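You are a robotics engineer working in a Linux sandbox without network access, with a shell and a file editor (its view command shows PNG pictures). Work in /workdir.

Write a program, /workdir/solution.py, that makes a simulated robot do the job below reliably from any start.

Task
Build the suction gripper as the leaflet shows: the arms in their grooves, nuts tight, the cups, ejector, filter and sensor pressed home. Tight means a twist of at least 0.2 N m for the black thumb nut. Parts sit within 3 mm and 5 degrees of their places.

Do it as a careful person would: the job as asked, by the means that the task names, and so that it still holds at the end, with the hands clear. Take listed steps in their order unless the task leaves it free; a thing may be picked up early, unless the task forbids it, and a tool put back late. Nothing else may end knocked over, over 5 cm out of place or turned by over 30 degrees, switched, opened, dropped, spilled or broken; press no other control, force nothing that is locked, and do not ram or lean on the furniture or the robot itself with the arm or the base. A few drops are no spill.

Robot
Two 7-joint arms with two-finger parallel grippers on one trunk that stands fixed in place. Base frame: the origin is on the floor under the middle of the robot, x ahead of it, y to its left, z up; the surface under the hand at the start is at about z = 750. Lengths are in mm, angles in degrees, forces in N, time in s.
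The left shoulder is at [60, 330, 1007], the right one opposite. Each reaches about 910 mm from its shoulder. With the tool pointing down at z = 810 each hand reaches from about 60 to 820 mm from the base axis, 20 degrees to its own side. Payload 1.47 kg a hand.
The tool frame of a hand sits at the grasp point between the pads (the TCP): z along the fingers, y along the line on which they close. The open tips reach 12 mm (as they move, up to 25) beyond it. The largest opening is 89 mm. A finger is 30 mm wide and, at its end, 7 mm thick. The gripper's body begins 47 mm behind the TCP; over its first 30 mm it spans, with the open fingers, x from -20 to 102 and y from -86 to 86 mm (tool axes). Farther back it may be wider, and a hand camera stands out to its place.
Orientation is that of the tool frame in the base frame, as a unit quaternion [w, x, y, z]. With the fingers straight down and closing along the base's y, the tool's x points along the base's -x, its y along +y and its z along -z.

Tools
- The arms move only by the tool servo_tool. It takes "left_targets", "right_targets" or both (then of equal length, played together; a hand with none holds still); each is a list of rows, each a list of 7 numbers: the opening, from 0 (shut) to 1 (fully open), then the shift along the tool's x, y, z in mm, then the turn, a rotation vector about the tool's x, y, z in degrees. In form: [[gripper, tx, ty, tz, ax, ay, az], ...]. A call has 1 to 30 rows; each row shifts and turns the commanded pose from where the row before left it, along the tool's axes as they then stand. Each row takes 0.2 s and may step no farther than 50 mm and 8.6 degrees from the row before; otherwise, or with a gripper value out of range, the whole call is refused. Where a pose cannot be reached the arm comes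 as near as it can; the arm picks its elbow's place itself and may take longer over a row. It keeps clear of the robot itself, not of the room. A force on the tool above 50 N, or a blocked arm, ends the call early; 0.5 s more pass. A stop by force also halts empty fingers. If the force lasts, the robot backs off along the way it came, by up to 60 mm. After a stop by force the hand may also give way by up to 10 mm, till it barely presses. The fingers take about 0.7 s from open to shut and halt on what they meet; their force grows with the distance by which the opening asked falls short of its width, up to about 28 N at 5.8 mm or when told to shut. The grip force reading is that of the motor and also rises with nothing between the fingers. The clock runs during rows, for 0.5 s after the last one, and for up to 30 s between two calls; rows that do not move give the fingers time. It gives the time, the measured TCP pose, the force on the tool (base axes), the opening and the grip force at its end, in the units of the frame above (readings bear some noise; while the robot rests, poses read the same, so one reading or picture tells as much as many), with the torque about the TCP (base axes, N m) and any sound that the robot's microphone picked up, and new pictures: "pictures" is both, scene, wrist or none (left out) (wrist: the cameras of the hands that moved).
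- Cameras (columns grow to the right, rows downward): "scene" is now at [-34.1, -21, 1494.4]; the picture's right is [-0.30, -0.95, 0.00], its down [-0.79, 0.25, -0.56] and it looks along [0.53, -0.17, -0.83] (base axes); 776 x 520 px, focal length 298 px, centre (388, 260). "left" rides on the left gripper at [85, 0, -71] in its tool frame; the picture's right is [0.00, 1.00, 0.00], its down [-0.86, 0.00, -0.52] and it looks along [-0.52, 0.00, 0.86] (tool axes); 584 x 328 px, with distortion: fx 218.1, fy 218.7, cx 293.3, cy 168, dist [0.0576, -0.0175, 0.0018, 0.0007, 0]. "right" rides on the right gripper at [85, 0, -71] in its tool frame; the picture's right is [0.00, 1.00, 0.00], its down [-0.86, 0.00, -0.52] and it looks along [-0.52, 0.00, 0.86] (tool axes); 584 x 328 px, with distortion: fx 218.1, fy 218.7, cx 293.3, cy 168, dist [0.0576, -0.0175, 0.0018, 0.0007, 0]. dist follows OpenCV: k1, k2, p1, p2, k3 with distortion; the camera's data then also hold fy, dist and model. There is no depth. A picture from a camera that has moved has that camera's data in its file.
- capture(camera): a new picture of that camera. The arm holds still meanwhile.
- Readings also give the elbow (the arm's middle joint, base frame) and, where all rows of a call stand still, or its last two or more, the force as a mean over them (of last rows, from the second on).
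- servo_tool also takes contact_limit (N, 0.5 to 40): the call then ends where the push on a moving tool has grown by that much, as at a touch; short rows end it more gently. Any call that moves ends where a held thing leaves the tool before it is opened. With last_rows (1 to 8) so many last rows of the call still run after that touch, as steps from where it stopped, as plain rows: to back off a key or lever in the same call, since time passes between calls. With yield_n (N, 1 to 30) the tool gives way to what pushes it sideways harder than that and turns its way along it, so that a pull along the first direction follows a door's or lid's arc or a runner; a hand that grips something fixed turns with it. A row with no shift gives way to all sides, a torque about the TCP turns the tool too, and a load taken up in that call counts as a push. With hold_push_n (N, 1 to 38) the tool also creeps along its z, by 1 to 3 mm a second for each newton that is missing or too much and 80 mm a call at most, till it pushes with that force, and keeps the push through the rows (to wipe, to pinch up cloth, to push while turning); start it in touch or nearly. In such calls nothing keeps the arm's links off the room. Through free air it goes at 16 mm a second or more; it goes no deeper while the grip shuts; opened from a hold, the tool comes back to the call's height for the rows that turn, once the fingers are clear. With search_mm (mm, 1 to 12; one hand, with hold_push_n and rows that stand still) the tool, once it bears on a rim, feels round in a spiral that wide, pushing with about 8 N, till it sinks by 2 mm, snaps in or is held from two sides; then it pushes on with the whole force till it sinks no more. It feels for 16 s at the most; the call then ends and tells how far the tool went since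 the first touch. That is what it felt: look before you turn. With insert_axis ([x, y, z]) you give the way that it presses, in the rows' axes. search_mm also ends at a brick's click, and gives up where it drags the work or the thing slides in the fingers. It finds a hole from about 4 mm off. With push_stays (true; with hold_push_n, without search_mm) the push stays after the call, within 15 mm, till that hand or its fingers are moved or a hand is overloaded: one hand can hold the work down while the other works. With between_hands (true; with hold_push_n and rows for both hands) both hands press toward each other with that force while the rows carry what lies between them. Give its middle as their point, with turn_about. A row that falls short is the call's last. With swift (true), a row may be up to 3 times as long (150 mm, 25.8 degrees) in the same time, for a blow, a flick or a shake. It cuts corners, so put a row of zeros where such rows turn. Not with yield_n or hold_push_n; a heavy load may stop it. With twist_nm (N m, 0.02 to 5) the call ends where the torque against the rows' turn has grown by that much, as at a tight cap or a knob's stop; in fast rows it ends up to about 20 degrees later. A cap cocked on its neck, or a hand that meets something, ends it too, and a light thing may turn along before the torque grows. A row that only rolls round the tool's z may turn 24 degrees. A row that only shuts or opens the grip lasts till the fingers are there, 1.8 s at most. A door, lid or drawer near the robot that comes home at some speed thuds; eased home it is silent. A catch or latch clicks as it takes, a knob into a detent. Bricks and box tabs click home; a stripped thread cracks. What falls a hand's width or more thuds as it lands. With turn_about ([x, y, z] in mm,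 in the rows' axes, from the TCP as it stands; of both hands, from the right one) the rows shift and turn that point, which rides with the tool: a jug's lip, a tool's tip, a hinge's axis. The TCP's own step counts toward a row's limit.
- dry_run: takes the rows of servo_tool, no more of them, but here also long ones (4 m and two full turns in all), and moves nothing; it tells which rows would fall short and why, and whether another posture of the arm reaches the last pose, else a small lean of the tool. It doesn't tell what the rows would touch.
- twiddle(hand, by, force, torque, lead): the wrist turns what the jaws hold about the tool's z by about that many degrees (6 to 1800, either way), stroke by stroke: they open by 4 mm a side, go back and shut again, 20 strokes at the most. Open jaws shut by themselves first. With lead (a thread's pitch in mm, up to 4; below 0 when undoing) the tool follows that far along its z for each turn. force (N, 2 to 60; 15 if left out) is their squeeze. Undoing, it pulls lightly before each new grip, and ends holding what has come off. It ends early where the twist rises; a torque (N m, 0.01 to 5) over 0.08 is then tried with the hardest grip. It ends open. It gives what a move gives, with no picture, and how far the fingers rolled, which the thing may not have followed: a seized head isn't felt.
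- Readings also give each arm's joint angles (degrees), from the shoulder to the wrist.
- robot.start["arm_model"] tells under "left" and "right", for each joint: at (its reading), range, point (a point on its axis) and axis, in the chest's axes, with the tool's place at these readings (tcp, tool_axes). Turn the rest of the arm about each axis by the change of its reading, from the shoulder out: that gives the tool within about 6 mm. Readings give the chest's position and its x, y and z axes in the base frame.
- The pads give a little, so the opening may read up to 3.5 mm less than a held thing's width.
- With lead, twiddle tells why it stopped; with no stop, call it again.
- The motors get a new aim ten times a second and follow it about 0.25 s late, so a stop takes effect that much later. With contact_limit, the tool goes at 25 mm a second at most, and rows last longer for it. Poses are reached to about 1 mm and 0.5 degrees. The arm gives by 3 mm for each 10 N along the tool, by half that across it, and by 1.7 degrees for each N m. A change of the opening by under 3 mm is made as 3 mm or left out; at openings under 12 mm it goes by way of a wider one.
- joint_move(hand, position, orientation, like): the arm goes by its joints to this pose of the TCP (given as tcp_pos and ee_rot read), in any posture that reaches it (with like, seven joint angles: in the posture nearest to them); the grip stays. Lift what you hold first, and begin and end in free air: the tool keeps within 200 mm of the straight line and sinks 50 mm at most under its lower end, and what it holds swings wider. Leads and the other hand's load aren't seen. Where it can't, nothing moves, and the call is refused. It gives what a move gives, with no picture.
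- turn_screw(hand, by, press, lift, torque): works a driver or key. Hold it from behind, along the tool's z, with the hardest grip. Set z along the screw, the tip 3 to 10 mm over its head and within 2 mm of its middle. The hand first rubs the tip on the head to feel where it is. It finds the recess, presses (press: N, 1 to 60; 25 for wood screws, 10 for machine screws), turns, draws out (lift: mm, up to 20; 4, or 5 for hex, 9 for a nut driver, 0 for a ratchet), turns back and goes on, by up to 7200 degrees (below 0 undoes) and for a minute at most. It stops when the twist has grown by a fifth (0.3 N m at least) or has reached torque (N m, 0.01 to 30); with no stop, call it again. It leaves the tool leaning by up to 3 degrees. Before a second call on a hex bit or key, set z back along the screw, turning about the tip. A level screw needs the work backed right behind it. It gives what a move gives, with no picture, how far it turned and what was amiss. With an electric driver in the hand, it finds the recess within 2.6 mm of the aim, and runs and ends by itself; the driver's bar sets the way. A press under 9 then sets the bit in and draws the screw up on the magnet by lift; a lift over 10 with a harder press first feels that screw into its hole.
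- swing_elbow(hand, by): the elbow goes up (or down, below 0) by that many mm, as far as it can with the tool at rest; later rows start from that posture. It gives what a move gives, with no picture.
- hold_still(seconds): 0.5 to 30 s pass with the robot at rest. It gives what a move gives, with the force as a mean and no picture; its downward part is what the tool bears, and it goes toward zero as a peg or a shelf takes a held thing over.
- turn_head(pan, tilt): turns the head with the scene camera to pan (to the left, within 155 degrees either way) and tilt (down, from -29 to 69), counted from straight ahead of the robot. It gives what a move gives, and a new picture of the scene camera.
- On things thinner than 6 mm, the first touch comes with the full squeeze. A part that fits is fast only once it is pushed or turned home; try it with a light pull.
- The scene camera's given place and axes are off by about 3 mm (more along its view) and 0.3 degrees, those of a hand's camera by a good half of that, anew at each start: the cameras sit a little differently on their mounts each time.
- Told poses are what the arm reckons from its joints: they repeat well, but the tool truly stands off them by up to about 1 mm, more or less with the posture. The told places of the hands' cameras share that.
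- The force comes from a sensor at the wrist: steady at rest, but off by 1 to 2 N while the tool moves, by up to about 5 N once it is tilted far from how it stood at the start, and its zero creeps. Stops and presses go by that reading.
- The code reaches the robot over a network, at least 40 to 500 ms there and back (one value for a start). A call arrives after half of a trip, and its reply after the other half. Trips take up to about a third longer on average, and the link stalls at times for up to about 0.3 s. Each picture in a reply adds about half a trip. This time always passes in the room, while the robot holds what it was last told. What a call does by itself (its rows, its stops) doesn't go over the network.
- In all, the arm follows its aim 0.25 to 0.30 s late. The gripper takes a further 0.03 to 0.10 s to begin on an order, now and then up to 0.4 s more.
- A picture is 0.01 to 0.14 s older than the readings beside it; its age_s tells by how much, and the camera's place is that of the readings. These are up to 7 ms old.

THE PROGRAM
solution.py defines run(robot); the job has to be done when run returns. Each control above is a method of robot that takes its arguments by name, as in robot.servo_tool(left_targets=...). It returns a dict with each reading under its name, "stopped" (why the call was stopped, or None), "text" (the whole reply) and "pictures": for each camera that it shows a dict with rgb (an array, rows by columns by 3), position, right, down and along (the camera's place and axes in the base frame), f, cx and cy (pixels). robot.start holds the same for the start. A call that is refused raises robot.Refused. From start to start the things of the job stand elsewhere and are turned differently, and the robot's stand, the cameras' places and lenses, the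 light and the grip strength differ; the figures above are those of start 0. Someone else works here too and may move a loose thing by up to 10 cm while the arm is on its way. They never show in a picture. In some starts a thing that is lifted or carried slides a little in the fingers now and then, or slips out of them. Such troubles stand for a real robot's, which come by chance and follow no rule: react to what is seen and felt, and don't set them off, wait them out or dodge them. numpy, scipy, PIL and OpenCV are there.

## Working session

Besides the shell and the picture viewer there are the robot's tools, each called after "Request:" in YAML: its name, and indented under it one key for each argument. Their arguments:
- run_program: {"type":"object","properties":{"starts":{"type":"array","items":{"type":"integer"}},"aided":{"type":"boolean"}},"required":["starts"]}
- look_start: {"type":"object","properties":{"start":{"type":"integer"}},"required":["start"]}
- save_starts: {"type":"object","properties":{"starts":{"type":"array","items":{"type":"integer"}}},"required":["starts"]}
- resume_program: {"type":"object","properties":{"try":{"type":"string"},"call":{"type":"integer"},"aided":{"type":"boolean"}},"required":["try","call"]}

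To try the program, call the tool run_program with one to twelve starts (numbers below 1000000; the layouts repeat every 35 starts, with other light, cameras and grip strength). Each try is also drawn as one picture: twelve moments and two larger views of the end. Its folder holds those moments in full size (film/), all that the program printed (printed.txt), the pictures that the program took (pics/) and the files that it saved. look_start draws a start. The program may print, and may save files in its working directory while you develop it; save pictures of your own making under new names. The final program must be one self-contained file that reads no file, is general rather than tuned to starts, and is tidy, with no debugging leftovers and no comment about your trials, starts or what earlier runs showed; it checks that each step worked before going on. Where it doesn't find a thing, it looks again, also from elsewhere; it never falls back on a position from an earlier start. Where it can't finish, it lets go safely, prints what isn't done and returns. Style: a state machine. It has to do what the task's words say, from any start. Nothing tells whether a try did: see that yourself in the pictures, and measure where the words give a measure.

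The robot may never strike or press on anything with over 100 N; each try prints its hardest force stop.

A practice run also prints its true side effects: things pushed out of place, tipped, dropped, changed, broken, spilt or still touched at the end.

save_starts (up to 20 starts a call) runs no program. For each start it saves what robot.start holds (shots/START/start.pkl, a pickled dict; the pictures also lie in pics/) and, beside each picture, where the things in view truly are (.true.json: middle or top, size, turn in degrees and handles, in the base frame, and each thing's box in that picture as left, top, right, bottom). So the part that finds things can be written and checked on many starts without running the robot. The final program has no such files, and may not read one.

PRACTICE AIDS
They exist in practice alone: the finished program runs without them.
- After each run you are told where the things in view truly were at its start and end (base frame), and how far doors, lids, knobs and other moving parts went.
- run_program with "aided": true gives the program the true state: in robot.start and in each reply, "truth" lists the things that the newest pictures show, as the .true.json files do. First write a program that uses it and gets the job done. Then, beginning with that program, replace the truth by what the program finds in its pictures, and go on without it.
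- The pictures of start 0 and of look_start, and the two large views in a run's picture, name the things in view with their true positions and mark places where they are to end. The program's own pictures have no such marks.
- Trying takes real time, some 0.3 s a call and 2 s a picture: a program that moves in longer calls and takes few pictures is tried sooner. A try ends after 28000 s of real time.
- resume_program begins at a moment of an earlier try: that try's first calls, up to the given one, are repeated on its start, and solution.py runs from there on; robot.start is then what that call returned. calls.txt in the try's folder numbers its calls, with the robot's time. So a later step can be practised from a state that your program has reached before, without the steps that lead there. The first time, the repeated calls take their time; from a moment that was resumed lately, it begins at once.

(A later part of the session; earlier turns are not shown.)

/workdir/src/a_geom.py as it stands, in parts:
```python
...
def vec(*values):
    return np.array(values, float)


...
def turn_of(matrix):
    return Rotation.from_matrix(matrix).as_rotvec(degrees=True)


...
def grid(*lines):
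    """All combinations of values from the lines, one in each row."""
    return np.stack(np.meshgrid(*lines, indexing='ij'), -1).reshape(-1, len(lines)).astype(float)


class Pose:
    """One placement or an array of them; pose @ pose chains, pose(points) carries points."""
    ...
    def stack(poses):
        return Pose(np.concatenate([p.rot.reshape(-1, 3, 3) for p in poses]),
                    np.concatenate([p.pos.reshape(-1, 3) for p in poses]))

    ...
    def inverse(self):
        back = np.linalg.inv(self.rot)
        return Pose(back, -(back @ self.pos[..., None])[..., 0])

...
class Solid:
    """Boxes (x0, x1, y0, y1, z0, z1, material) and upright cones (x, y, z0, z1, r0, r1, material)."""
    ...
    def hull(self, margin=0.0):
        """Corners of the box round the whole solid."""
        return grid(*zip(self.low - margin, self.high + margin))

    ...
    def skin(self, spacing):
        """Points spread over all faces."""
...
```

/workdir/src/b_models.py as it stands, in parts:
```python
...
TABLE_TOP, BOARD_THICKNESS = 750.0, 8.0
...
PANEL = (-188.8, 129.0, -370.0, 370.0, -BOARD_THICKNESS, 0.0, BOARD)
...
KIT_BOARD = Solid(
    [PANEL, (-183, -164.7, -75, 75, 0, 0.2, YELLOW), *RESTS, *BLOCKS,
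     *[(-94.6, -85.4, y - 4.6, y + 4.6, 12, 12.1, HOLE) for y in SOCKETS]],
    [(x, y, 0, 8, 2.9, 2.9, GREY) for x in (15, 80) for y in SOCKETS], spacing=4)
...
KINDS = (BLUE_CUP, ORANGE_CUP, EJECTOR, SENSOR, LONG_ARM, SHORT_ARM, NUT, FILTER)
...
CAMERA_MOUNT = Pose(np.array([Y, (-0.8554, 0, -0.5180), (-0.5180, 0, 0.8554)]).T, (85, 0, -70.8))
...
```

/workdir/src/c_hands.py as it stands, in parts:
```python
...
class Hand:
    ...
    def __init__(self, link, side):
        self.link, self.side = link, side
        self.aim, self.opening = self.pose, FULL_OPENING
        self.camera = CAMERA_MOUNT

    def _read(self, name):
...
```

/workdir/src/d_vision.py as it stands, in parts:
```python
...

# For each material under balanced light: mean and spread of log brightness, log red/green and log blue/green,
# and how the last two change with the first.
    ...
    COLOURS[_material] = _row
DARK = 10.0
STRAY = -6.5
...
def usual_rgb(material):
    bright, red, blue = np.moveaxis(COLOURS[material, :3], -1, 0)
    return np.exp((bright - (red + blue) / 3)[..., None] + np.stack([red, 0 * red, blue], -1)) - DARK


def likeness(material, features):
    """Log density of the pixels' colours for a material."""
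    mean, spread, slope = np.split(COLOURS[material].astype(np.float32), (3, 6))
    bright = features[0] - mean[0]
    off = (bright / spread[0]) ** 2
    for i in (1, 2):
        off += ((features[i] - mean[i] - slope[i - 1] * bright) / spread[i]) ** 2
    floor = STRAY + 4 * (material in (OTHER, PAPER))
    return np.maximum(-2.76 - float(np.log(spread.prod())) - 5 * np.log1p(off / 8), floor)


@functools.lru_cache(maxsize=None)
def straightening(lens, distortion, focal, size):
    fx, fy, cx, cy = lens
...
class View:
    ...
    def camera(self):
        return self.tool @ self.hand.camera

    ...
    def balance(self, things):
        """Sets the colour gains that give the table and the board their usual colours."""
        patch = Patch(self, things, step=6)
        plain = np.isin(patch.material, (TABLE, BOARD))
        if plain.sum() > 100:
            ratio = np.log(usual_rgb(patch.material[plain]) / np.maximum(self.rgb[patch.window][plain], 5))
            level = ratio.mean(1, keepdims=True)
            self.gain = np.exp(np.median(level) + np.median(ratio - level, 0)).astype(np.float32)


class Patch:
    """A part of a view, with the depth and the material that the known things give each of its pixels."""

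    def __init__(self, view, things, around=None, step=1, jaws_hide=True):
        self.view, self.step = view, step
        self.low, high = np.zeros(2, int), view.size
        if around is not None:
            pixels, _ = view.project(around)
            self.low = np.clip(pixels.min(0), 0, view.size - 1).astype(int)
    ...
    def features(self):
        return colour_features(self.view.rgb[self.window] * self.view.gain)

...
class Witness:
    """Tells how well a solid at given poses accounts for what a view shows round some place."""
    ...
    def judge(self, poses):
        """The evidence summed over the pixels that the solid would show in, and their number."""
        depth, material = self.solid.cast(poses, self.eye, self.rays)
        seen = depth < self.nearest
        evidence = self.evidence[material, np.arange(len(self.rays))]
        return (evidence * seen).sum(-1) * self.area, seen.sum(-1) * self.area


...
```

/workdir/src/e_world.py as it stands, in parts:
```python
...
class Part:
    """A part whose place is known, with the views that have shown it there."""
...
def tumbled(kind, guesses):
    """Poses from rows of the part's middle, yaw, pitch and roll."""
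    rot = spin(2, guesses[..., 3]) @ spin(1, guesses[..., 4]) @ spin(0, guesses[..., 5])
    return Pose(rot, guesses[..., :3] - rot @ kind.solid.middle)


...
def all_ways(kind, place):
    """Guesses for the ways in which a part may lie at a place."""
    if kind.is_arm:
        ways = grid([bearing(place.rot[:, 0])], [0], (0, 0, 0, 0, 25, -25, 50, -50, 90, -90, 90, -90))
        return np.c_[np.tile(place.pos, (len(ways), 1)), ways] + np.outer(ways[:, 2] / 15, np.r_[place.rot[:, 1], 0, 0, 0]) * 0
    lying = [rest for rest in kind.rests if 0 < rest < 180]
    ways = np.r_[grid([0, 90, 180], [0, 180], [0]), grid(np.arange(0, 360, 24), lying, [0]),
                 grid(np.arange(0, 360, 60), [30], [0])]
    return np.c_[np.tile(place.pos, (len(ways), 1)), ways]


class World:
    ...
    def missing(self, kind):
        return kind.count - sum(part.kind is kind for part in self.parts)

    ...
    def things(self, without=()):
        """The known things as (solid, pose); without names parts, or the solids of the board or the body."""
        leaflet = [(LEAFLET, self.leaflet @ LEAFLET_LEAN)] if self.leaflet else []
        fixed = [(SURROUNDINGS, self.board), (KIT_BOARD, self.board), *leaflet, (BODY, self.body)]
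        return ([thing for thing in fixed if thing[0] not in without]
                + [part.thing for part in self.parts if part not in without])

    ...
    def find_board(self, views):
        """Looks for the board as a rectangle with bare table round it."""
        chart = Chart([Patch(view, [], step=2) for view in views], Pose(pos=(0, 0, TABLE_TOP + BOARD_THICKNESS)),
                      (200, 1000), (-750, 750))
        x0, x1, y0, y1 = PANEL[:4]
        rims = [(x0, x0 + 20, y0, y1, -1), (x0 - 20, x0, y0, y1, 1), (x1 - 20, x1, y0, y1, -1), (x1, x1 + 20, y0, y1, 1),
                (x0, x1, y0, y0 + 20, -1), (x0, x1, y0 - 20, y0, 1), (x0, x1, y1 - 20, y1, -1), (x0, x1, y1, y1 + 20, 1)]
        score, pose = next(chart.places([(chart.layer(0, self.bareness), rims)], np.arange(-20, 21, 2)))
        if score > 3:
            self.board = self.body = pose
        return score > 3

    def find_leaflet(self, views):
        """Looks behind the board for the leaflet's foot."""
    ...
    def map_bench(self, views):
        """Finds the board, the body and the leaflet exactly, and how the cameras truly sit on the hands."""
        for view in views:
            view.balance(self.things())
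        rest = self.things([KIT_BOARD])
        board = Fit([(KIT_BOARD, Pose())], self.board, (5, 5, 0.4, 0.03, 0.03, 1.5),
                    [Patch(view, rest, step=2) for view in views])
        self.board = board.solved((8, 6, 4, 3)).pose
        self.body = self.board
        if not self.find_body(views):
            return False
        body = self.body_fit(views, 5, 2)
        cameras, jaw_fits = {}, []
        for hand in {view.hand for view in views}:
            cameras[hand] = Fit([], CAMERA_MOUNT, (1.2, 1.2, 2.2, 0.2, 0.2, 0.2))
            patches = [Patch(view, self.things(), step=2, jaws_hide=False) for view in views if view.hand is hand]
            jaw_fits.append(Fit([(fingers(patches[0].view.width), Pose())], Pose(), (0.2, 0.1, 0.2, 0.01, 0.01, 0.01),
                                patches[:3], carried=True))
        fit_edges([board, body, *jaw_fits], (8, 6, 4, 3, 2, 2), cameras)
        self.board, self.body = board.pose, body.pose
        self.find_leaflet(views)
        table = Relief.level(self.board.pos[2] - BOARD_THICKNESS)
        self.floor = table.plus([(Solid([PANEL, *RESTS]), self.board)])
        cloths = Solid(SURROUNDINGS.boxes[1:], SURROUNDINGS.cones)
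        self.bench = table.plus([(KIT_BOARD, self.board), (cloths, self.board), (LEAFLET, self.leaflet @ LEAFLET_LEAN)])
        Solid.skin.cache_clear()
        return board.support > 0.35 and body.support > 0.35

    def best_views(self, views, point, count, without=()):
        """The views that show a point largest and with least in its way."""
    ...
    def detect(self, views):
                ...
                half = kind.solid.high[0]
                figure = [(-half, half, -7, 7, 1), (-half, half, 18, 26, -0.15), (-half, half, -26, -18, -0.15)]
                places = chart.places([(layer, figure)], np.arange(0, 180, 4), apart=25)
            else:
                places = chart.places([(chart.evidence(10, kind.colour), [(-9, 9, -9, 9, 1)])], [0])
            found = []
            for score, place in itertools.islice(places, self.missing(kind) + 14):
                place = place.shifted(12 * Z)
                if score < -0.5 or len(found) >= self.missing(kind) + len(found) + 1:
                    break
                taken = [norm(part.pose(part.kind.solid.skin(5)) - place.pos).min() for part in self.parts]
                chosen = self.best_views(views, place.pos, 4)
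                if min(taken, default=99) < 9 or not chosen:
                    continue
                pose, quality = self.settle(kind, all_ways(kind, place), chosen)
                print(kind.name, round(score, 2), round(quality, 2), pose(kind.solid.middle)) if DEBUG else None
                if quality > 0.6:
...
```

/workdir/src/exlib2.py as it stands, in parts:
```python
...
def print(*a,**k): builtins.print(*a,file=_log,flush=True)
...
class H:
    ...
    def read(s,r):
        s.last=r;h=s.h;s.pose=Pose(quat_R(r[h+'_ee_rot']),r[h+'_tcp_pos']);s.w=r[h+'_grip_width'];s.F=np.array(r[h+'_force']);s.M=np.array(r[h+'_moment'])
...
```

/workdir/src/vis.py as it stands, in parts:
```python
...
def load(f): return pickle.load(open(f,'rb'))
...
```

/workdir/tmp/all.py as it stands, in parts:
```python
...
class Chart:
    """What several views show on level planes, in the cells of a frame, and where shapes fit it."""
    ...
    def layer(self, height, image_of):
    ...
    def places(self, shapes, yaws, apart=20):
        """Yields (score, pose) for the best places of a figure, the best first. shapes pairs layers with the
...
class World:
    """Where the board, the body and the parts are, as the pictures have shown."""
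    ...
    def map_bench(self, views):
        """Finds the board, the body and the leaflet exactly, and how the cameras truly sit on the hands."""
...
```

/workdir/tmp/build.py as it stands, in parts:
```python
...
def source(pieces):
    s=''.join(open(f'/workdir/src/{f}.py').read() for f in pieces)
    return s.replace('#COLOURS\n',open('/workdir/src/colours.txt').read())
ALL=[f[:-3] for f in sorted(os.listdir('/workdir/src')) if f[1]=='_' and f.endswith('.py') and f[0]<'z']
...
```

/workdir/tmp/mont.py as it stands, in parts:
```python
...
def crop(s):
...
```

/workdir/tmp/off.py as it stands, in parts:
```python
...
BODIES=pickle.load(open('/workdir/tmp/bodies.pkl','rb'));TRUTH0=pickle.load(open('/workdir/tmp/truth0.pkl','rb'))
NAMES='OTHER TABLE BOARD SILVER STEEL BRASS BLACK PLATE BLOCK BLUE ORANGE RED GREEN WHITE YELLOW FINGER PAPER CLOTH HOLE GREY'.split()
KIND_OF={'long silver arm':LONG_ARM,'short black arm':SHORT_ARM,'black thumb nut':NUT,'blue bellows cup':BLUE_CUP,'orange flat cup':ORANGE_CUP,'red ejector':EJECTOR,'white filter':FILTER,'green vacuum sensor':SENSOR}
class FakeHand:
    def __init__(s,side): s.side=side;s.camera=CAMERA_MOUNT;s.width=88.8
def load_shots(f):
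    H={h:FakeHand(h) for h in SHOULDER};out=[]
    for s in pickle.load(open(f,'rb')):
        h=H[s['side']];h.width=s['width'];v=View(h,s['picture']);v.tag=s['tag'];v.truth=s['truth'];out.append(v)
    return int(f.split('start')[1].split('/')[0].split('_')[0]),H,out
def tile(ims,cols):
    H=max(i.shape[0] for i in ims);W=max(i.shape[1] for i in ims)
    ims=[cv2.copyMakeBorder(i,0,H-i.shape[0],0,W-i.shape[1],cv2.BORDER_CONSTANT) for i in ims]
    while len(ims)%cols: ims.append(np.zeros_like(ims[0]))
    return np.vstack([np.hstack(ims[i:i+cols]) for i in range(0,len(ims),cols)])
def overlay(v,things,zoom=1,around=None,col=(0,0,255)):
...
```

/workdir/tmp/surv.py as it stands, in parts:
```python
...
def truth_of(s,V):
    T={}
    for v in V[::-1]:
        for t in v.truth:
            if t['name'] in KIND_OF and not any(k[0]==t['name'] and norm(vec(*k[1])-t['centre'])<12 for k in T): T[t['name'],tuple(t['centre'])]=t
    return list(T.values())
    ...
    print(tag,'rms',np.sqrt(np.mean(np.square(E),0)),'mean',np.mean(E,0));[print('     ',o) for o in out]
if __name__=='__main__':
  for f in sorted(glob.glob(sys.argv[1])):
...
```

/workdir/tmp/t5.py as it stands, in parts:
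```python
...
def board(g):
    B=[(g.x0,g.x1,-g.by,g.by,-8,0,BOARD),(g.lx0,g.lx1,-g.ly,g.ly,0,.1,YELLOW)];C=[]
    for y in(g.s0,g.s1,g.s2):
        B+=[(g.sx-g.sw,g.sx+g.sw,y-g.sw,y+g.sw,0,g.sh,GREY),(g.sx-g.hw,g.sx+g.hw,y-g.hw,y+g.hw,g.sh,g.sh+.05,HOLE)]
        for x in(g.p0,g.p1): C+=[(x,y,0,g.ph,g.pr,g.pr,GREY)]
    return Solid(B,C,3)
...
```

```bash
cd /workdir && cat tmp/rec.py; cat > tmp/t.py <<'E'
exec(open('tmp/off.py').read())
ims=[]
for f in sorted(glob.glob('runs/011_start*/shots.pkl')):
    s,H,V=load_shots(f);B=vec(*BODIES[s%35],758);S=[v for v in V if v.tag=='s']
    print(s,[(v.hand.side,v.tag) for v in V[:12]] if s==350 else '')
    for vs in ([S[0]],[S[0],S[5]]):
        chart = Chart([Patch(view, [], step=2) for view in vs], Pose(pos=(0, 0, TABLE_TOP + BOARD_THICKNESS)),(200, 1000), (-750, 750))
        x0, x1, y0, y1 = PANEL[:4]
        rims = [(x0, x0 + 20, y0, y1, -1), (x0 - 20, x0, y0, y1, 1), (x1 - 20, x1, y0, y1, -1), (x1, x1 + 20, y0, y1, 1),
                (x0, x1, y0, y0 + 20, -1), (x0, x1, y0 - 20, y0, 1), (x0, x1, y1 - 20, y1, -1), (x0, x1, y1, y1 + 20, 1)]
        L=chart.layer(0, World.bareness)
        score, pose = next(chart.places([(L, rims)], np.arange(-20, 21, 2)))
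        print(score,pose.pos-B,turn_of(pose.rot))
        ims.append(((L[::-1,::-1]+1)*127).astype(np.uint8))
cv2.imwrite('tmp/g.png',tile(ims,4))
E
python tmp/t.py
```

```text
import pickle,os
def viewpoint(side,eye,target):
    along=unit(target-eye);right=unit(across(Y,along));rolls=np.arange(0,360,15.)
    cams=Pose(np.stack([right,np.cross(along,right),along],-1)@spin(2,rolls),eye)
    tools=cams@CAMERA_MOUNT.inverse()
    q,st,c=best_posture(side,tools)
    c=c+2*np.sin(np.radians(rolls))**2+np.where(angle(tools.axis,-Z)>62,np.inf,0)
    i=c.argmin();return tools[i],q[i],c[i]
def run(robot):
    s=int(os.getcwd().split('start')[-1].split('_')[0]);T=pickle.load(open('/workdir/tmp/truth0.pkl','rb'))[s%35]
    B=np.r_[pickle.load(open('/workdir/tmp/bodies.pkl','rb'))[s%35],758]
    log=open('log.txt','w');link=Link(robot);H={h:Hand(link,h) for h in SHOULDER};shots=[]
    def swing(h,T,q):
        t=link.reply['time_s']
        try: h.swing(T,q)
        except Mishap as e: print(h.side,T.pos,e,file=log,flush=True);return False
        print(h.side,T.pos.round(),(h.pose.pos-T.pos).round(1),(h.joints-q).round(),q.round(),round(link.reply['time_s']-t,1),file=log,flush=True);return True
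    def park(h):
        sg=1 if h.side=='left' else -1
        T=Pose(spin(2,180+sg*40)@DOWN,(300,sg*560,1080))[None];q,_,c=best_posture(h.side,T);swing(h,T[0],q[0])
    def snap(h,tag):
        r=robot.capture(camera=h.side);shots.append(dict(tag=tag,side=h.side,picture=r['pictures'][h.side],truth=r.get('truth'),width=h.width,pose=(np.array(h.pose.rot),np.array(h.pose.pos))))
        pickle.dump(shots,open('shots.pkl','wb'))
    def shot(h,eye,target,tag):
        T,q,c=viewpoint(h.side,eye,target)
        if np.isfinite(c) and swing(h,T,q): snap(h,tag)
        else: print('no shot',tag,file=log)
    rng=np.random.default_rng(s)
    parts=[t for t in T if 'shirt' not in t['name'] and 'body' not in t['name']]
    odd=[t for t in parts if t['tilt']>12 and t['name'][:3] not in('red','whi','gre')]
    rest=[t for t in parts if not any(t is o for o in odd)]
    close=(odd+[rest[i] for i in rng.permutation(len(rest))])[:7]
    park(H['right'])
    for side,sg in(('left',1),('right',-1)):
        h=H[side];m=vec(1,sg,1);N=vec(640,-70,758)
        shot(h,N+m*(-150,170,340),N+m*(-60,190,0),'s')
        shot(h,B+m*(-290,150,290),B+m*(-220,170,0),'s')
        shot(h,B+m*(-90,390,280),B+m*(-50,340,0),'s')
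        shot(h,B+m*(120,300,290),B+m*(50,250,0),'s')
        shot(h,B+m*(90,50,300),B+m*(20,50,0),'s')
        for t in close:
            p=np.array(t['centre'])
            if (p[1]>0)!=(sg>0): continue
            g=grid(np.arange(0,360,30),[-30,-20,0,20,30]);R=spin(2,g[:,0])@spin(1,-g[:,1])@DOWN
            P=Pose(R,p+95*Z-R[...,2]*20);q,st,c=best_posture(side,P,90);c=c+abs(g[:,1])/10+rng.random(len(c))*2
            cam=P(vec(110,0,-67));c[cam[:,0]-B[0]>165+0.6*(cam[:,2]-758)]=np.inf
            cam=P(np.array([[0,87,-70],[0,-87,-70],[110,0,-67.],[0,60,12],[0,-60,12]]));c[((cam[...,1]-B[1]<-410)&(cam[...,2]<895)).any(1)]=np.inf
            if (np.abs(p[:2]-B[:2])<[130,200]).all(): P=P.shifted(25*Z)
            i=c.argmin()
            if not np.isfinite(c[i]): continue
            up=P[i].shifted(70*Z)
            if swing(h,up,posture(side,up[None],ARM_STYLES[st[i]])[0][0]):
                try: h.go(P[i],stride=45);snap(h,'close '+t['name']+' %s'%t['centre']);h.go(up,stride=45)
                except Mishap as e: print(e,file=log)
        if sg>0: park(h)
    print('done',link.reply['time_s'],file=log,flush=True)
350 [('left', 's'), ('left', 's'), ('left', 's'), ('left', 's'), ('left', 's'), ('left', 'close black thumb nut [480.0, 168.0, 767.0]'), ('right', 's'), ('right', 's'), ('right', 's'), ('right', 's'), ('right', 's'), ('right', 'close long silver arm [707.0, -22.0, 768.0]')]
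2.820521354675293 [0. 4. 0.] [0. 0. 0.]
4.9719929695129395 [0. 4. 0.] [0. 0. 0.]
361 
2.048691987991333 [ 0. 18.  0.] [0. 0. 0.]
4.0490217208862305 [ 0. -2.  0.] [0. 0. 0.]
363 
3.2116994857788086 [0. 0. 0.] [0. 0. 0.]
4.984673976898193 [0. 0. 0.] [0. 0. 0.]
366 
2.7108895778656006 [4. 2. 0.] [0. 0. 0.]
4.977145195007324 [4. 2. 0.] [0. 0. 0.]
373 
2.677584171295166 [0. 4. 0.] [0. 0. 0.]
4.703579902648926 [0. 0. 0.] [0. 0. 0.]
382 
2.8330490589141846 [0. 2. 0.] [0. 0. 0.]
4.819518566131592 [0. 2. 0.] [0. 0. 0.]
```

```bash
cd /workdir && python - <<'E'
s=open('src/e_world.py').read()
s=s.replace("""        if score > 3:
            self.board = self.body = pose
        return score > 3
""","""        if score > 1.3:
            self.board = self.body = pose
        return score > 1.3
""")
s=s.replace("""        for view in views:
            view.balance(self.things())
        rest = self.things([KIT_BOARD])""","""        if not self.find_board(views):
            return False
        for view in views:
            view.balance(self.things())
        rest = self.things([KIT_BOARD])""")
s=s.replace(" + np.outer(ways[:, 2] / 15, np.r_[place.rot[:, 1], 0, 0, 0]) * 0","")
s=s.replace("if score < -0.5 or len(found) >= self.missing(kind) + len(found) + 1:","if score < -0.5 or self.missing(kind) < 0:")
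open('src/e_world.py','w').write(s)
E
python tmp/surv.py 'runs/011_start361/shots.pkl' v
```

```text
361 11 True True [ 0. 18.  0.] board [-0.75 -0.18  0.32] -0.03 body [-0.76 -0.15  0.05] 0.02 leaf [0.86 3.07 0.04]
blue cup 2.76 2.9 [795.46 291.53 773.75]
blue cup 2.75 2.92 [799.09 309.48 780.23]
blue cup 2.74 2.95 [ 538.64 -207.39  774.38]
blue cup 2.73 2.89 [ 603.61 -365.56  774.12]
blue cup 2.67 2.56 [ 602.94 -462.97  774.36]
orange cup 2.72 2.3 [ 779.08 -464.99  762.82]
orange cup 2.48 2.53 [ 688.58 -377.06  770.64]
orange cup 0.2 0.7 [ 651.05 -586.74  763.76]
ejector 2.38 2.33 [ 758.45 -220.18  767.22]
sensor 1.76 2.42 [ 475.5  -343.76  770.64]
long arm 2.94 2.45 [766.28   3.59 780.84]
long arm 2.44 2.21 [628.12 255.52 771.  ]
long arm 2.2 2.86 [471.08 147.24 769.42]
short arm 2.57 1.64 [660.11 243.41 774.2 ]
short arm 2.22 2.1 [619.23 134.63 789.  ]
thumb nut 2.76 2.09 [ 427.37 -150.65  763.8 ]
thumb nut 2.67 2.49 [ 641.34 -232.13  767.81]
thumb nut 2.63 2.1 [427.08 -60.52 763.6 ]
thumb nut 2.55 2.34 [650.09 -11.02 766.81]
filter 2.84 2.91 [608.6   32.42 780.05]
filter 2.8 2.9 [597.54  -2.34 769.22]
   3.0 8.8 s rms [ 0.97  0.61  1.65 29.4 ] mean [-0.84 -0.14  1.03  9.97]
      MISSED long arm [635.0, 273.0, 773.0]
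      MISSED thumb nut [433.0, 32.0, 763.0]
      MISSED blue cup [781.0, -145.0, 766.0]
      MISSED thumb nut [428.0, -148.0, 759.0]
      thumb nut err [-0.92 -0.52  4.6 ] tilt 88/0 dyaw 0
      MISSED blue cup [604.0, -463.0, 774.0]
      MISSED filter [484.0, -417.0, 769.0]
      FALSE blue cup [795.46 291.53 773.75]
      FALSE blue cup [799.09 309.48 780.23]
      FALSE long arm [471.08 147.24 769.42]
      FALSE thumb nut [ 641.34 -232.13  767.81]
      FALSE thumb nut [650.09 -11.02 766.81]
      FALSE filter [608.6   32.42 780.05]
```

```bash
cd /workdir && cat > tmp/t.py <<'E'
exec(open('tmp/off.py').read())
s,H,V=load_shots('runs/011_start361/shots.pkl');S=[v for v in V if v.tag=='s']
W=World();W.map_bench(S)
cv2.imwrite('tmp/g.png',tile([overlay(v,W.things()) for v in S[:9]],3))
for t in TRUTH0[11]: print({k:t[k] for k in ('name','centre','size','yaw','tilt')})
E
python tmp/t.py
```

```text
{'name': 'long silver arm', 'centre': [635.0, 273.0, 773.0], 'size': [20.0, 180.0, 45.0], 'yaw': -87.0, 'tilt': 48}
{'name': 'short black arm', 'centre': [620.0, 136.0, 788.0], 'size': [20.0, 124.0, 45.0], 'yaw': -80.0, 'tilt': 0}
{'name': 'long silver arm', 'centre': [767.0, 3.0, 780.0], 'size': [20.0, 180.0, 45.0], 'yaw': 11.0, 'tilt': 0}
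{'name': 'black thumb nut', 'centre': [433.0, 32.0, 763.0], 'size': [26.0, 26.0, 19.0], 'yaw': 5.0, 'tilt': 90}
{'name': 'blue bellows cup', 'centre': [781.0, -145.0, 766.0], 'size': [30.0, 30.0, 32.0], 'yaw': -19.0, 'tilt': 0}
{'name': 'blue bellows cup', 'centre': [540.0, -208.0, 774.0], 'size': [30.0, 30.0, 32.0], 'yaw': -63.0, 'tilt': 0}
{'name': 'black thumb nut', 'centre': [428.0, -148.0, 759.0], 'size': [26.0, 26.0, 19.0], 'yaw': -140.0, 'tilt': 0}
{'name': 'orange flat cup', 'centre': [689.0, -377.0, 770.0], 'size': [36.0, 36.0, 25.0], 'yaw': 21.0, 'tilt': 0}
{'name': 'orange flat cup', 'centre': [779.0, -465.0, 762.0], 'size': [36.0, 36.0, 25.0], 'yaw': -138.0, 'tilt': 0}
{'name': 'black thumb nut', 'centre': [428.0, -60.0, 759.0], 'size': [26.0, 26.0, 19.0], 'yaw': 96.0, 'tilt': 0}
{'name': 'blue bellows cup', 'centre': [605.0, -365.0, 774.0], 'size': [30.0, 30.0, 32.0], 'yaw': -88.0, 'tilt': 0}
{'name': 'blue bellows cup', 'centre': [604.0, -463.0, 774.0], 'size': [30.0, 30.0, 32.0], 'yaw': -5.0, 'tilt': 0}
{'name': 'red ejector', 'centre': [759.0, -220.0, 767.0], 'size': [18.0, 18.0, 46.0], 'yaw': -83.0, 'tilt': 90}
{'name': 'white filter', 'centre': [484.0, -417.0, 769.0], 'size': [22.0, 22.0, 43.0], 'yaw': 47.0, 'tilt': 90}
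{'name': 'green vacuum sensor', 'centre': [477.0, -344.0, 770.0], 'size': [24.0, 24.0, 34.0], 'yaw': 38.0, 'tilt': 90}
{'name': 'gripper body', 'centre': [640.0, -120.0, 805.0], 'size': [270.0, 130.0, 94.0], 'yaw': -90.0, 'tilt': 0}
```

View /workdir/tmp/g.png

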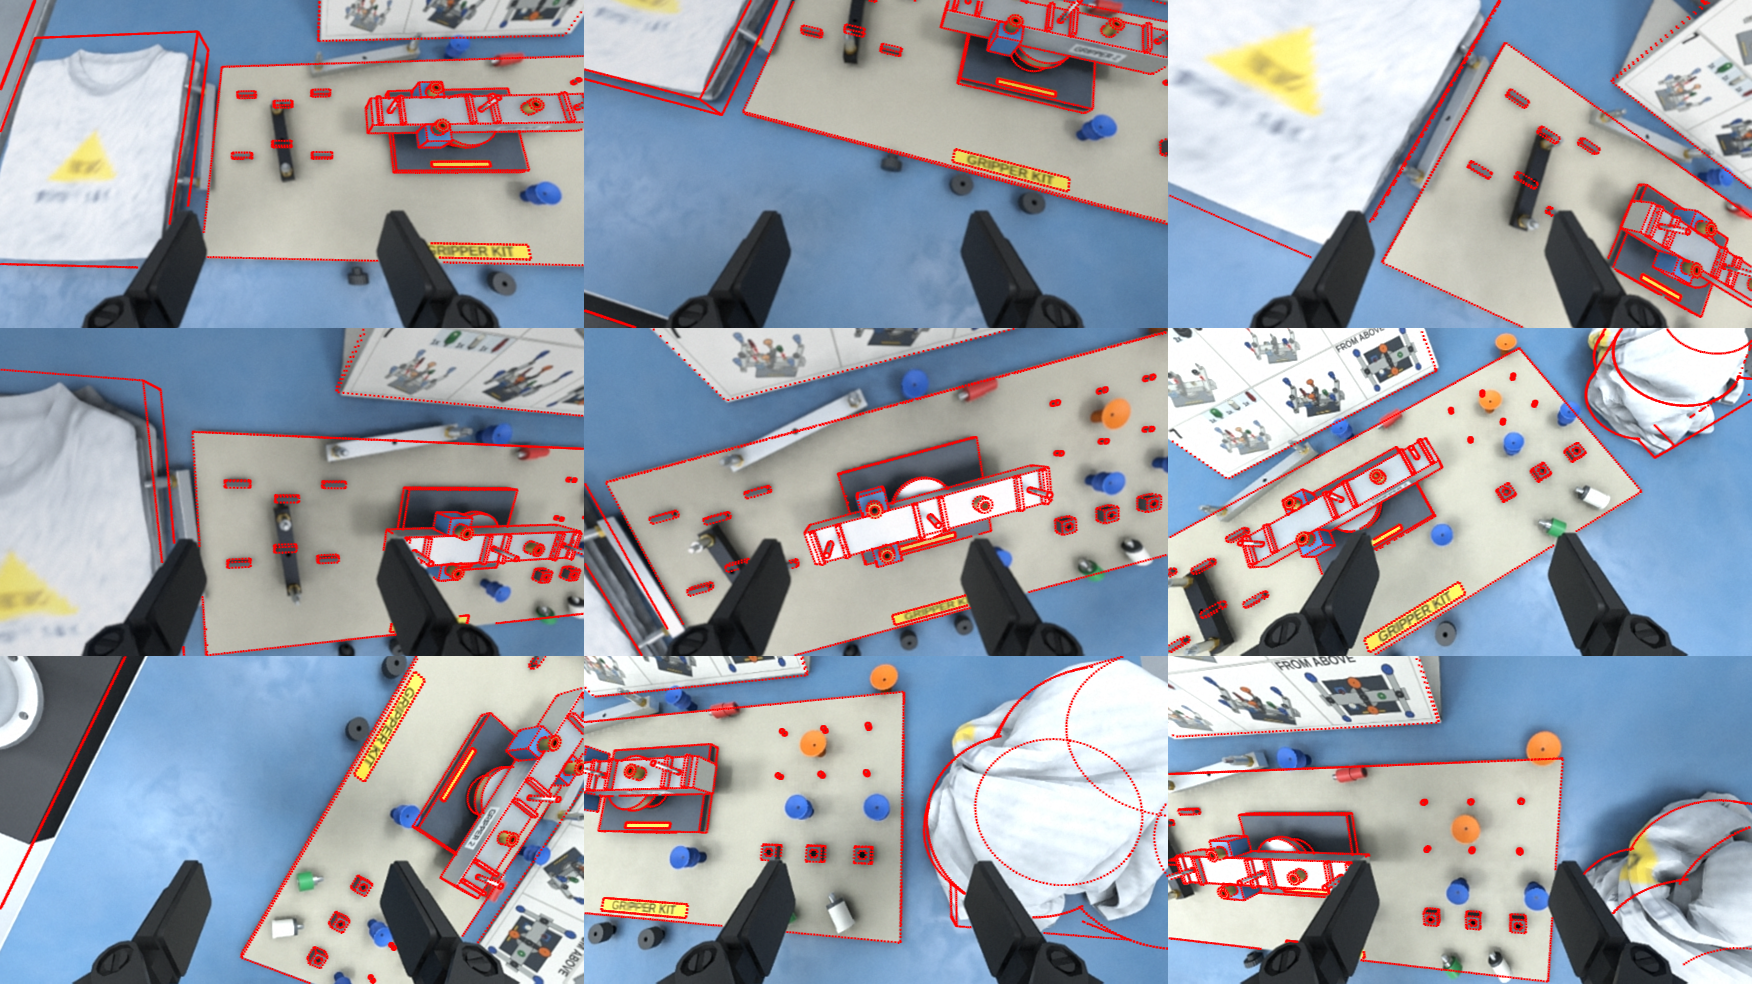

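```bash
cd /workdir && cat > tmp/gt.py <<'E'
# truth-anchored poses of the parts for recorded shots -> gt.pkl next to them
exec(open('tmp/surv.py').read().split("if __name__")[0])
def true_pose(W,V,t):
    k=KIND_OF[t['name']];c=np.array(t['centre'])
    if k.is_arm: g=[(*c,t['yaw']+90,p,r) for a in np.arange(0,360,10) for p,r in [(t['tilt']*np.sin(np.radians(a)),t['tilt']*np.cos(np.radians(a)))] if abs(p)<16]
    else: g=[(*c,a,t['tilt'],0) for a in range(0,360,4)]
    g=np.array(g,float);P=tumbled(k,g);vs=W.best_views(V,c,5)
    around=P(k.solid.hull(3)).reshape(-1,3)
    sc=sum(Witness(v,W.things(),k.solid,around,3000).judge(P)[0] for v in vs)
    return Part(k,P[int(np.argmax(sc))],vs)
for f in sorted(glob.glob(sys.argv[1])):
    s,H,V=load_shots(f);S=[v for v in V if v.tag=='s'];W=World();W.map_bench(S)
    for v in V: v.balance(W.things())
    B=vec(*BODIES[s%35],758)
    print(s,'board',W.board.pos-B,'body',W.body.pos-B,[np.r_[(CAMERA_MOUNT.inverse()@h.camera).pos,turn_of((CAMERA_MOUNT.inverse()@h.camera).rot)] for h in H.values()])
    parts=[true_pose(W,V,t) for t in truth_of(s,V)]
    pickle.dump(dict(board=(W.board.rot,W.board.pos),body=(W.body.rot,W.body.pos),leaflet=(W.leaflet.rot,W.leaflet.pos),cams={h:(x.camera.rot,x.camera.pos) for h,x in H.items()},parts=[(KINDS.index(p.kind),p.pose.rot,p.pose.pos) for p in parts]),open(f.replace('shots','gt'),'wb'))
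E
cat >> tmp/off.py <<'E'
def load_world(f,which='gt'):
    s,H,V=load_shots(f);d=pickle.load(open(f.replace('shots',which),'rb'));W=World()
    W.board,W.body,W.leaflet=Pose(*d['board']),Pose(*d['body']),Pose(*d['leaflet'])
    for h in H: H[h].camera=Pose(*d['cams'][h])
    W.parts=[Part(KINDS[k],Pose(r,p)) for k,r,p in d['parts']]
    W.lay_out()
    for v in V: v.balance(W.things())
    return s,H,V,W
E
python - <<'E'
s=open('/workdir/src/e_world.py').read()
s=s.replace("""        self.find_leaflet(views)
        table = Relief""","""        self.find_leaflet(views)
        self.lay_out()
        return board.support > 0.35 and body.support > 0.35

    def lay_out(self):
        \"\"\"Works out the heights of what parts can lie on, and of all that stands still.\"\"\"
        table = Relief""")
s=s.replace("""        Solid.skin.cache_clear()
        return board.support > 0.35 and body.support > 0.35
""","""        Solid.skin.cache_clear()
""")
open('/workdir/src/e_world.py','w').write(s)
E
python tmp/gt.py 'runs/011_start*/shots.pkl'
```

```text
350 board [1.34 0.27 0.64] body [1.14 0.64 0.63] [array([ 0.3 , -0.99,  0.67,  0.17,  0.02,  0.07]), array([ 0.08, -1.34, -0.3 ,  0.05, -0.11,  0.19])]
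361 board [-0.75 -0.18  0.32] body [-0.76 -0.15  0.05] [array([ 1.02, -1.37,  0.28, -0.05, -0.07,  0.14]), array([-1.43,  0.81, -1.32,  0.01,  0.04, -0.11])]
363 board [0.47 0.42 0.17] body [0.35 0.15 0.  ] [array([ 0.32,  0.31, -1.83, -0.01, -0.12, -0.25]), array([ 0.78, -0.39,  2.99, -0.09,  0.17, -0.26])]
366 board [ 1.87 -0.14 -0.08] body [ 1.68 -0.11 -0.25] [array([ 0.68,  0.13, -0.46, -0.13, -0.17,  0.29]), array([ 1.03, -0.55, -2.17, -0.12,  0.09, -0.21])]
373 board [1.25 0.27 0.66] body [1.05 0.35 0.5 ] [array([ 2.18, -0.41,  0.54,  0.05, -0.19,  0.51]), array([ 0.92, -0.63,  0.72,  0.16,  0.05,  0.1 ])]
382 board [ 0.02  0.73 -0.09] body [-0.04  0.5  -0.05] [array([ 0.  , -1.35,  1.57, -0.13, -0.  , -0.06]), array([ 0.38, -0.54, -2.21, -0.01,  0.04, -0.  ])]
```

```bash
cd /workdir && cat > tmp/learn.py <<'E'
exec(open('tmp/off.py').read())
D={m:[] for m in range(20)}
for f in sorted(glob.glob(sys.argv[1])):
    s,H,V,W=load_world(f)
    print(s,np.mean([v.gain for v in V if v.hand.side=='left'],0),np.std([v.gain for v in V if v.hand.side=='left'],0),np.mean([v.gain for v in V if v.hand.side=='right'],0))
    for v in V:
        P=Patch(v,W.things());F=np.stack(P.features,-1)
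        for m in np.unique(P.material):
            k=cv2.erode((P.material==m).view(np.uint8),np.ones((3,3) if m not in(TABLE,BOARD,CLOTH,PAPER) else (7,7),np.uint8))>0
            x=F[k];
            if len(x)>1500: x=x[np.random.default_rng(0).choice(len(x),1500,False)]
            D[m].append(x)
D={m:np.vstack(x) for m,x in D.items() if x}
pickle.dump(D,open('tmp/colsamples.pkl','wb'))
ims=[]
for m,x in D.items():
    if len(x)<5: continue
    a=np.histogram2d(x[:,0],x[:,1],(130,130),((2.8,5.8),(-1.5,1.8)))[0];b=np.histogram2d(x[:,0],x[:,2],(130,130),((2.8,5.8),(-1.8,1.5)))[0]
    im=np.hstack([a,b])[::-1];im=(255*(im/im.max())**.35).astype(np.uint8);im=cv2.resize(im,None,fx=1.3,fy=1.3);cv2.putText(im,NAMES[m]+' %d'%len(x),(3,165),0,.45,255);im[:,0]=128;im[0]=128;ims.append(im)
cv2.imwrite('tmp/g.png',tile(ims,4))
E
python tmp/learn.py 'runs/011_start*/shots.pkl'
```

```text
350 [0.92 0.97 1.02] [0.1  0.05 0.03] [0.88 0.9  0.92]
361 [0.96 0.98 0.96] [0.1  0.07 0.08] [0.84 0.86 0.86]
363 [1.02 1.05 1.07] [0.15 0.12 0.12] [0.88 0.96 1.04]
366 [1.04 1.06 1.1 ] [0.12 0.08 0.08] [0.9  0.91 0.92]
373 [1.05 1.11 1.13] [0.17 0.14 0.12] [0.93 0.99 1.02]
382 [0.98 1.02 1.07] [0.1  0.08 0.08] [0.81 0.83 0.84]
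```

View /workdir/tmp/g.png

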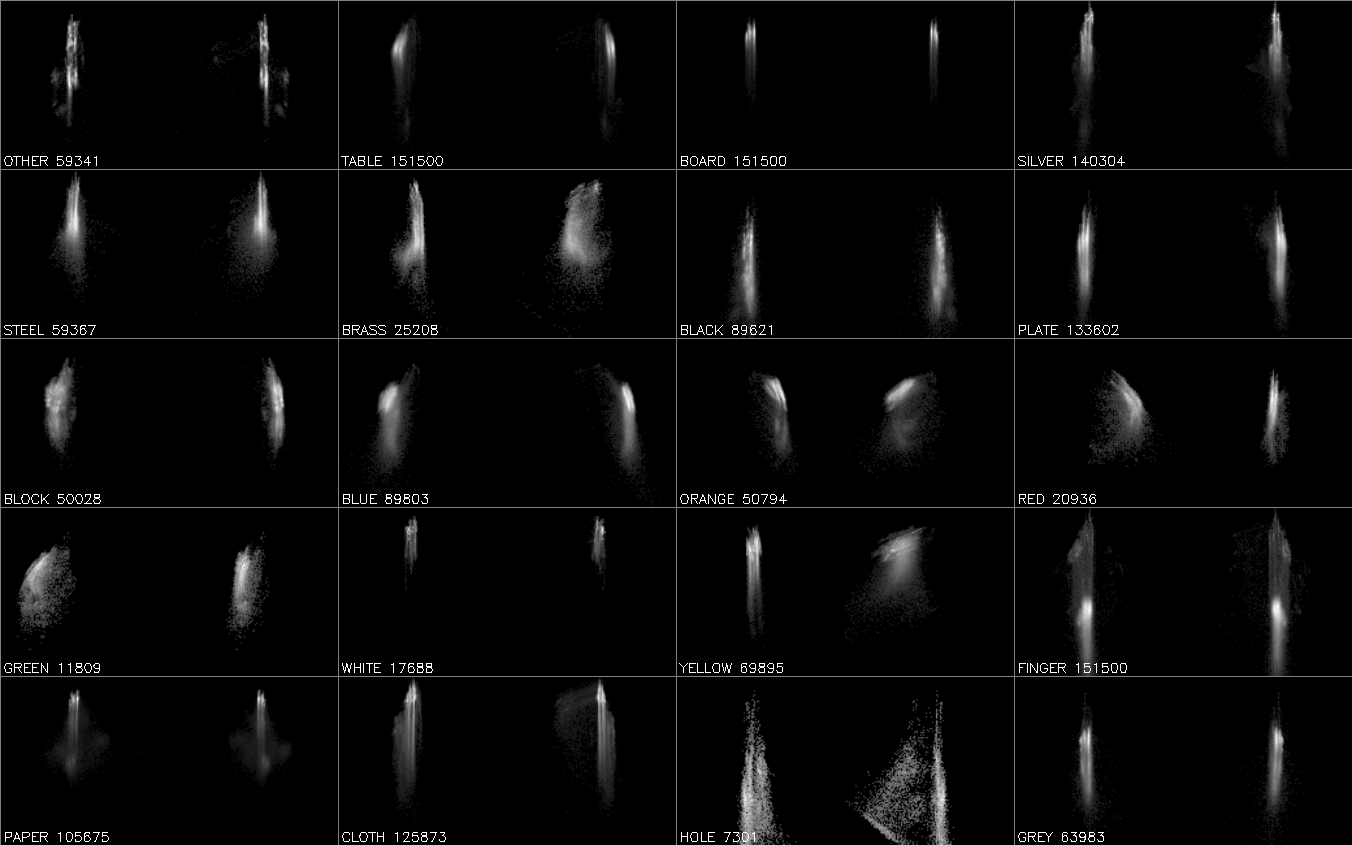

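```bash
cd /workdir && python - <<'E'
s=open('src/d_vision.py').read()
old=s[s.index("# For each material under"):s.index("DARK = 10.0")]
new='''# How each material looks under balanced light, once lit and once shaded: share, then mean and spread of
# log brightness, log red/green and log blue/green, and how the last two change with the first. In hundredths.
COLOURS = np.array([
#COLOURS
]).reshape(-1, 2, 9) / 100
'''
s=s.replace(old,new)
s=s.replace("np.moveaxis(COLOURS[material, :3], -1, 0)","np.moveaxis(COLOURS[material, 0, 1:4], -1, 0)")
old=s[s.index("    mean, spread, slope = np.split"):s.index("@functools.lru_cache(maxsize=None)\ndef straightening")]
new='''    best = np.full(features[0].shape, STRAY + 4 * (material in (OTHER, PAPER)), np.float32)
    for row in COLOURS[material].astype(np.float32):
        (share,), mean, spread, slope = np.split(row, (1, 4, 7))
        bright = features[0] - mean[0]
        off = (bright / spread[0]) ** 2
        for i in (1, 2):
            off += ((features[i] - mean[i] - slope[i - 1] * bright) / spread[i]) ** 2
        best = np.maximum(best, np.log(share / spread.prod()) - 2.76 - 5.5 * np.log1p(off / 8))
    return best


'''
s=s.replace(old,new)
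old=s[s.index("        plain = np.isin"):s.index("class Patch")]
new='''        ratio = np.log(usual_rgb(patch.material) / np.maximum(self.rgb[patch.window], 5))
        level, board, plain = ratio.mean(-1), patch.material == BOARD, np.isin(patch.material, (TABLE, BOARD))
        if board.sum() > 300:
            self.hand.tint = np.median((ratio - level[..., None])[board], 0)
        if plain.sum() > 100:
            self.gain = np.exp(np.percentile(level[plain], 40) + self.hand.tint).astype(np.float32)


'''
s=s.replace(old,new)
open('src/d_vision.py','w').write(s)
s=open('src/c_hands.py').read()
s=s.replace("self.camera = CAMERA_MOUNT\n","self.camera, self.tint = CAMERA_MOUNT, np.zeros(3)\n")
open('src/c_hands.py','w').write(s)
s=open('tmp/off.py').read()
s=s.replace("s.width=88.8","s.width=88.8;s.tint=np.zeros(3)")
open('tmp/off.py','w').write(s)
import re,numpy as np
rows=[]
for l in open('src/colours.txt'):
    n,r=l.strip().split(':');r=np.array(eval(r.strip(' ,')));r=np.r_[.5,r];rows.append('    %s,  # %s\n'%(', '.join('%d'%round(100*x) for x in np.r_[r,r]),n))
open('src/colours.txt','w').write(''.join(rows))
E
cat > tmp/learn.py <<'E'
exec(open('tmp/off.py').read())
def collect(files):
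    D={m:[] for m in range(20)}
    for f in files:
        s,H,V,W=load_world(f)
        for v in V:
            P=Patch(v,W.things());F=np.stack(P.features,-1)
            near=cv2.dilate((P.material==FINGER).view(np.uint8),np.ones((9,9),np.uint8))>0
            for m in np.unique(P.material):
                n=7 if m in(TABLE,BOARD,CLOTH,PAPER) else 13 if m==FINGER else 3
                k=cv2.erode((P.material==m).view(np.uint8),np.ones((n,n),np.uint8))>0
                if m!=FINGER: k&=~near
                if m==TABLE:
                    p=W.board.inverse()(P.eye+P.rays*np.minimum(P.depth,2000)[...,None]);k&=(p[...,0]>-400)&(p[...,0]<260)&(abs(p[...,1])<480)
                x=F[k];cap=1500 if n>3 else 500
                if len(x)>cap: x=x[np.random.default_rng(0).choice(len(x),cap,False)]
                D[m].append(x)
    return {m:np.vstack(x).astype(float) for m,x in D.items() if x}
def em(x,m):
    x=x[np.random.default_rng(0).permutation(len(x))[:40000]]
    r=(x[:,0]>np.percentile(x[:,0],35)).astype(float);R=np.c_[r,1-r];U=np.ones_like(R)
    for it in range(25):
        rows=[];L=[]
        for c in (0,1):
            w=R[:,c]*U[:,c];mu=(w@x)/w.sum();d=x-mu;sl=(w*d[:,0])@d[:,1:]/((w*d[:,0])@d[:,0]);e=np.c_[d[:,0],d[:,1:]-d[:,:1]*sl]
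            sd=np.sqrt(w@e**2/R[:,c].sum()+np.square((.06,.012,.012)));off=((e/sd)**2).sum(1);sh=np.clip(R[:,c].mean(),.05,.95)
            U[:,c]=11/(8+off);L.append(np.log(sh/sd.prod())-2.76-5.5*np.log1p(off/8));rows.append(np.r_[sh,mu,sd,sl])
        L=np.exp(np.array(L).T);R=L/(L.sum(1,keepdims=True)+np.exp(-5))
    return np.array(rows)
for it in range(int(sys.argv[2])):
    D=collect(sorted(glob.glob(sys.argv[1])))
    for m,x in D.items():
        if m in (HOLE,): COLOURS[m]=[[.5,3.7,.05,-.15,.4,.1,.25,0,0]]*2
        elif m==OTHER: COLOURS[m]=[[.5,4.9,0,0,.8,.15,.15,0,0]]*2
        else: COLOURS[m]=em(x,m)
    off=COLOURS[BOARD,0,1:4]-(5.25,.04,-.11);COLOURS[:,:,1:4]-=off*(np.arange(20)[:,None,None]!=OTHER)*(np.arange(20)[:,None,None]!=HOLE)
open('src/colours.txt','w').write(''.join('    %s,  # %s\n'%(', '.join('%d'%round(100*x) for x in COLOURS[m].ravel()),NAMES[m].lower()) for m in range(20)))
print(open('src/colours.txt').read())
E
python tmp/learn.py 'runs/011_start*/shots.pkl' 3;  python tmp/surv.py 'runs/011_start*/shots.pkl'
```

```text
    50, 490, 0, 0, 80, 15, 15, 0, 0, 50, 490, 0, 0, 80, 15, 15, 0, 0,  # other
    57, 506, -21, 17, 12, 3, 2, 25, -12, 43, 496, -26, 19, 14, 3, 2, -2, -2,  # table
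    95, 525, 4, -11, 12, 1, 1, 0, 1, 5, 486, 4, -12, 22, 2, 2, 1, 0,  # board
    82, 528, 0, -1, 28, 2, 2, 6, -2, 17, 496, 1, -7, 15, 2, 3, 0, 5,  # silver
    71, 505, -1, -1, 27, 2, 3, 6, -2, 26, 486, 3, -10, 17, 3, 5, -1, 6,  # steel
    76, 478, 14, -53, 31, 3, 11, -7, 28, 22, 442, 0, -34, 17, 8, 12, 32, -10,  # brass
    65, 438, -3, 3, 31, 3, 3, 5, -6, 33, 379, 0, -4, 26, 3, 5, 3, -3,  # black
    69, 456, -6, 7, 21, 2, 3, 5, -4, 31, 404, -5, 4, 27, 3, 4, 8, -13,  # plate
    32, 486, -25, 23, 26, 6, 4, 6, -6, 68, 466, -39, 30, 26, 4, 2, -3, -1,  # block
    61, 476, -46, 54, 14, 5, 3, 30, -25, 37, 440, -39, 52, 30, 6, 4, 15, -11,  # blue
    80, 491, 54, -74, 12, 4, 7, -43, 93, 18, 434, 60, -70, 27, 5, 13, -12, 19,  # orange
    74, 476, 87, -6, 18, 6, 2, -53, 5, 23, 442, 80, -7, 23, 15, 6, -18, 10,  # red
    68, 472, -69, -43, 19, 8, 4, 44, 19, 31, 438, -61, -35, 33, 17, 9, 43, 17,  # green
    85, 544, 2, -4, 13, 2, 2, -1, 11, 15, 512, 1, -7, 13, 2, 4, 5, -4,  # white
    42, 517, 10, -80, 12, 3, 10, -19, 135, 57, 495, 10, -72, 22, 2, 12, -3, 32,  # yellow
    70, 398, -1, 0, 17, 3, 3, 3, -3, 29, 358, -5, 4, 38, 5, 4, -7, 7,  # finger
    81, 539, 2, -5, 15, 2, 2, 4, 0, 15, 460, -2, -1, 30, 4, 6, 6, -7,  # paper
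    88, 531, 0, 0, 32, 2, 2, 4, -2, 8, 476, -23, 18, 30, 4, 3, -3, 1,  # cloth
    50, 370, 5, -15, 40, 10, 25, 0, 0, 50, 370, 5, -15, 40, 10, 25, 0, 0,  # hole
    60, 469, -3, 2, 16, 2, 2, 1, 1, 39, 417, -1, -3, 27, 3, 4, 2, -1,  # grey

350 0 True True [0. 4. 0.] board [1.32 0.27 0.62] 0.02 body [1.12 0.63 0.6 ] 0.07 leaf [1.47 4.74 0.67]
   3.2 14.7 s rms [1.21 0.65 1.49 1.05] mean [1.09 0.46 1.24 0.53]
      long arm err [1.03 0.5  3.56] tilt 1/0 dyaw 0
      long arm err [0.73 0.94 2.5 ] tilt 90/90 dyaw -5
      MISSED thumb nut [480.0, 168.0, 767.0]
      FALSE thumb nut [ 876.96 -374.12  761.83]
361 11 True True [ 0. 18.  0.] board [-0.77 -0.18  0.31] -0.02 body [-0.78 -0.16  0.02] 0.02 leaf [-0.43  0.65  0.03]
   3.5 13.6 s rms [0.87 1.82 0.88 5.17] mean [-0.48 -0.59  0.65 -1.27]
      long arm err [ 0.07 -6.3   2.24] tilt 29/48 dyaw -1
      MISSED thumb nut [433.0, 32.0, 763.0]
      FALSE thumb nut [879.36  65.87 763.61]
363 13 True True [0. 0. 0.] board [0.44 0.41 0.16] 0.13 body [ 0.33  0.12 -0.01] 0.17 leaf [0.13 4.28 0.11]
   3.4 14.7 s rms [0.78 0.7  0.79 0.62] mean [0.46 0.4  0.55 0.19]
      MISSED short arm [662.0, 150.0, 779.0]
      MISSED filter [474.0, -146.0, 769.0]
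      FALSE short arm [525.62 358.92 770.18]
      FALSE filter [878.6  115.73 760.96]
366 16 True True [4. 2. 0.] board [ 1.84 -0.15 -0.09] -0.02 body [ 1.67 -0.13 -0.27] 0.02 leaf [2.12 1.48 0.25]
   3.5 11.9 s rms [1.65 1.2  0.97 7.69] mean [ 1.6  -0.51  0.42 -1.89]
      MISSED thumb nut [434.0, 64.0, 763.0]
      MISSED filter [342.0, -369.0, 761.0]
      sensor err [ 1.66 -3.79 -1.53] tilt 62/90 dyaw -35
      FALSE thumb nut [ 339.24 -379.63  760.91]
373 23 True True [0. 4. 0.] board [1.2  0.28 0.62] -0.16 body [1.03 0.35 0.48] -0.09 leaf [ 1.01 -3.78  0.52]
   3.5 13.5 s rms [1.37 0.58 1.14 1.4 ] mean [ 1.12 -0.05  1.04  0.17]
      MISSED filter [470.0, -155.0, 769.0]
      MISSED sensor [425.0, -247.0, 762.0]
      FALSE sensor [ 873.6  -269.63  762.62]
      FALSE filter [873.11 137.84 761.49]
382 32 True True [0. 2. 0.] board [ 0.02  0.72 -0.09] 0.01 body [-0.06  0.5  -0.07] 0.04 leaf None
   3.5 15.6 s rms [ 0.5   2.37  4.16 18.09] mean [-0.2   1.13  1.48 -5.03]
      short arm err [-1.13  8.18 14.82] tilt 25/90 dyaw -3
      MISSED thumb nut [495.0, -6.0, 767.0]
      MISSED filter [416.0, -260.0, 761.0]
      FALSE thumb nut [ 410.54 -267.74  761.08]
      FALSE filter [888.44  22.54 770.2 ]
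```

```bash
cd /workdir && cat > tmp/crop.py <<'E'
exec(open('tmp/off.py').read())
# crop.py run/start x y  [run/start x y ...] : best views with found overlay (green) 
ims=[];a=sys.argv[1:]
for i in range(0,len(a),3):
    f=glob.glob('runs/*%s/shots.pkl'%a[i])[-1];s,H,V,W=load_world(f,'found');p=vec(float(a[i+1]),float(a[i+2]),768)
    vs=W.best_views([v for v in V if v.tag=='s'],p,4)
    row=[]
    for v in vs:
        im=overlay(v,[x.thing for x in W.parts],4,p+grid((-45,45),(-45,45),(-10,30)),(0,255,0));k=330/max(im.shape[:2]);row.append(cv2.resize(im,None,fx=k,fy=k,interpolation=cv2.INTER_AREA))
    ims+=row+[np.zeros((9,9,3),np.uint8)]*(4-len(row))
cv2.imwrite('tmp/g.png',tile(ims,4))
E
python tmp/crop.py start361 635 273 start363 662 150 start366 342 -369 start382 416 -260
```

```text
(no output)
```

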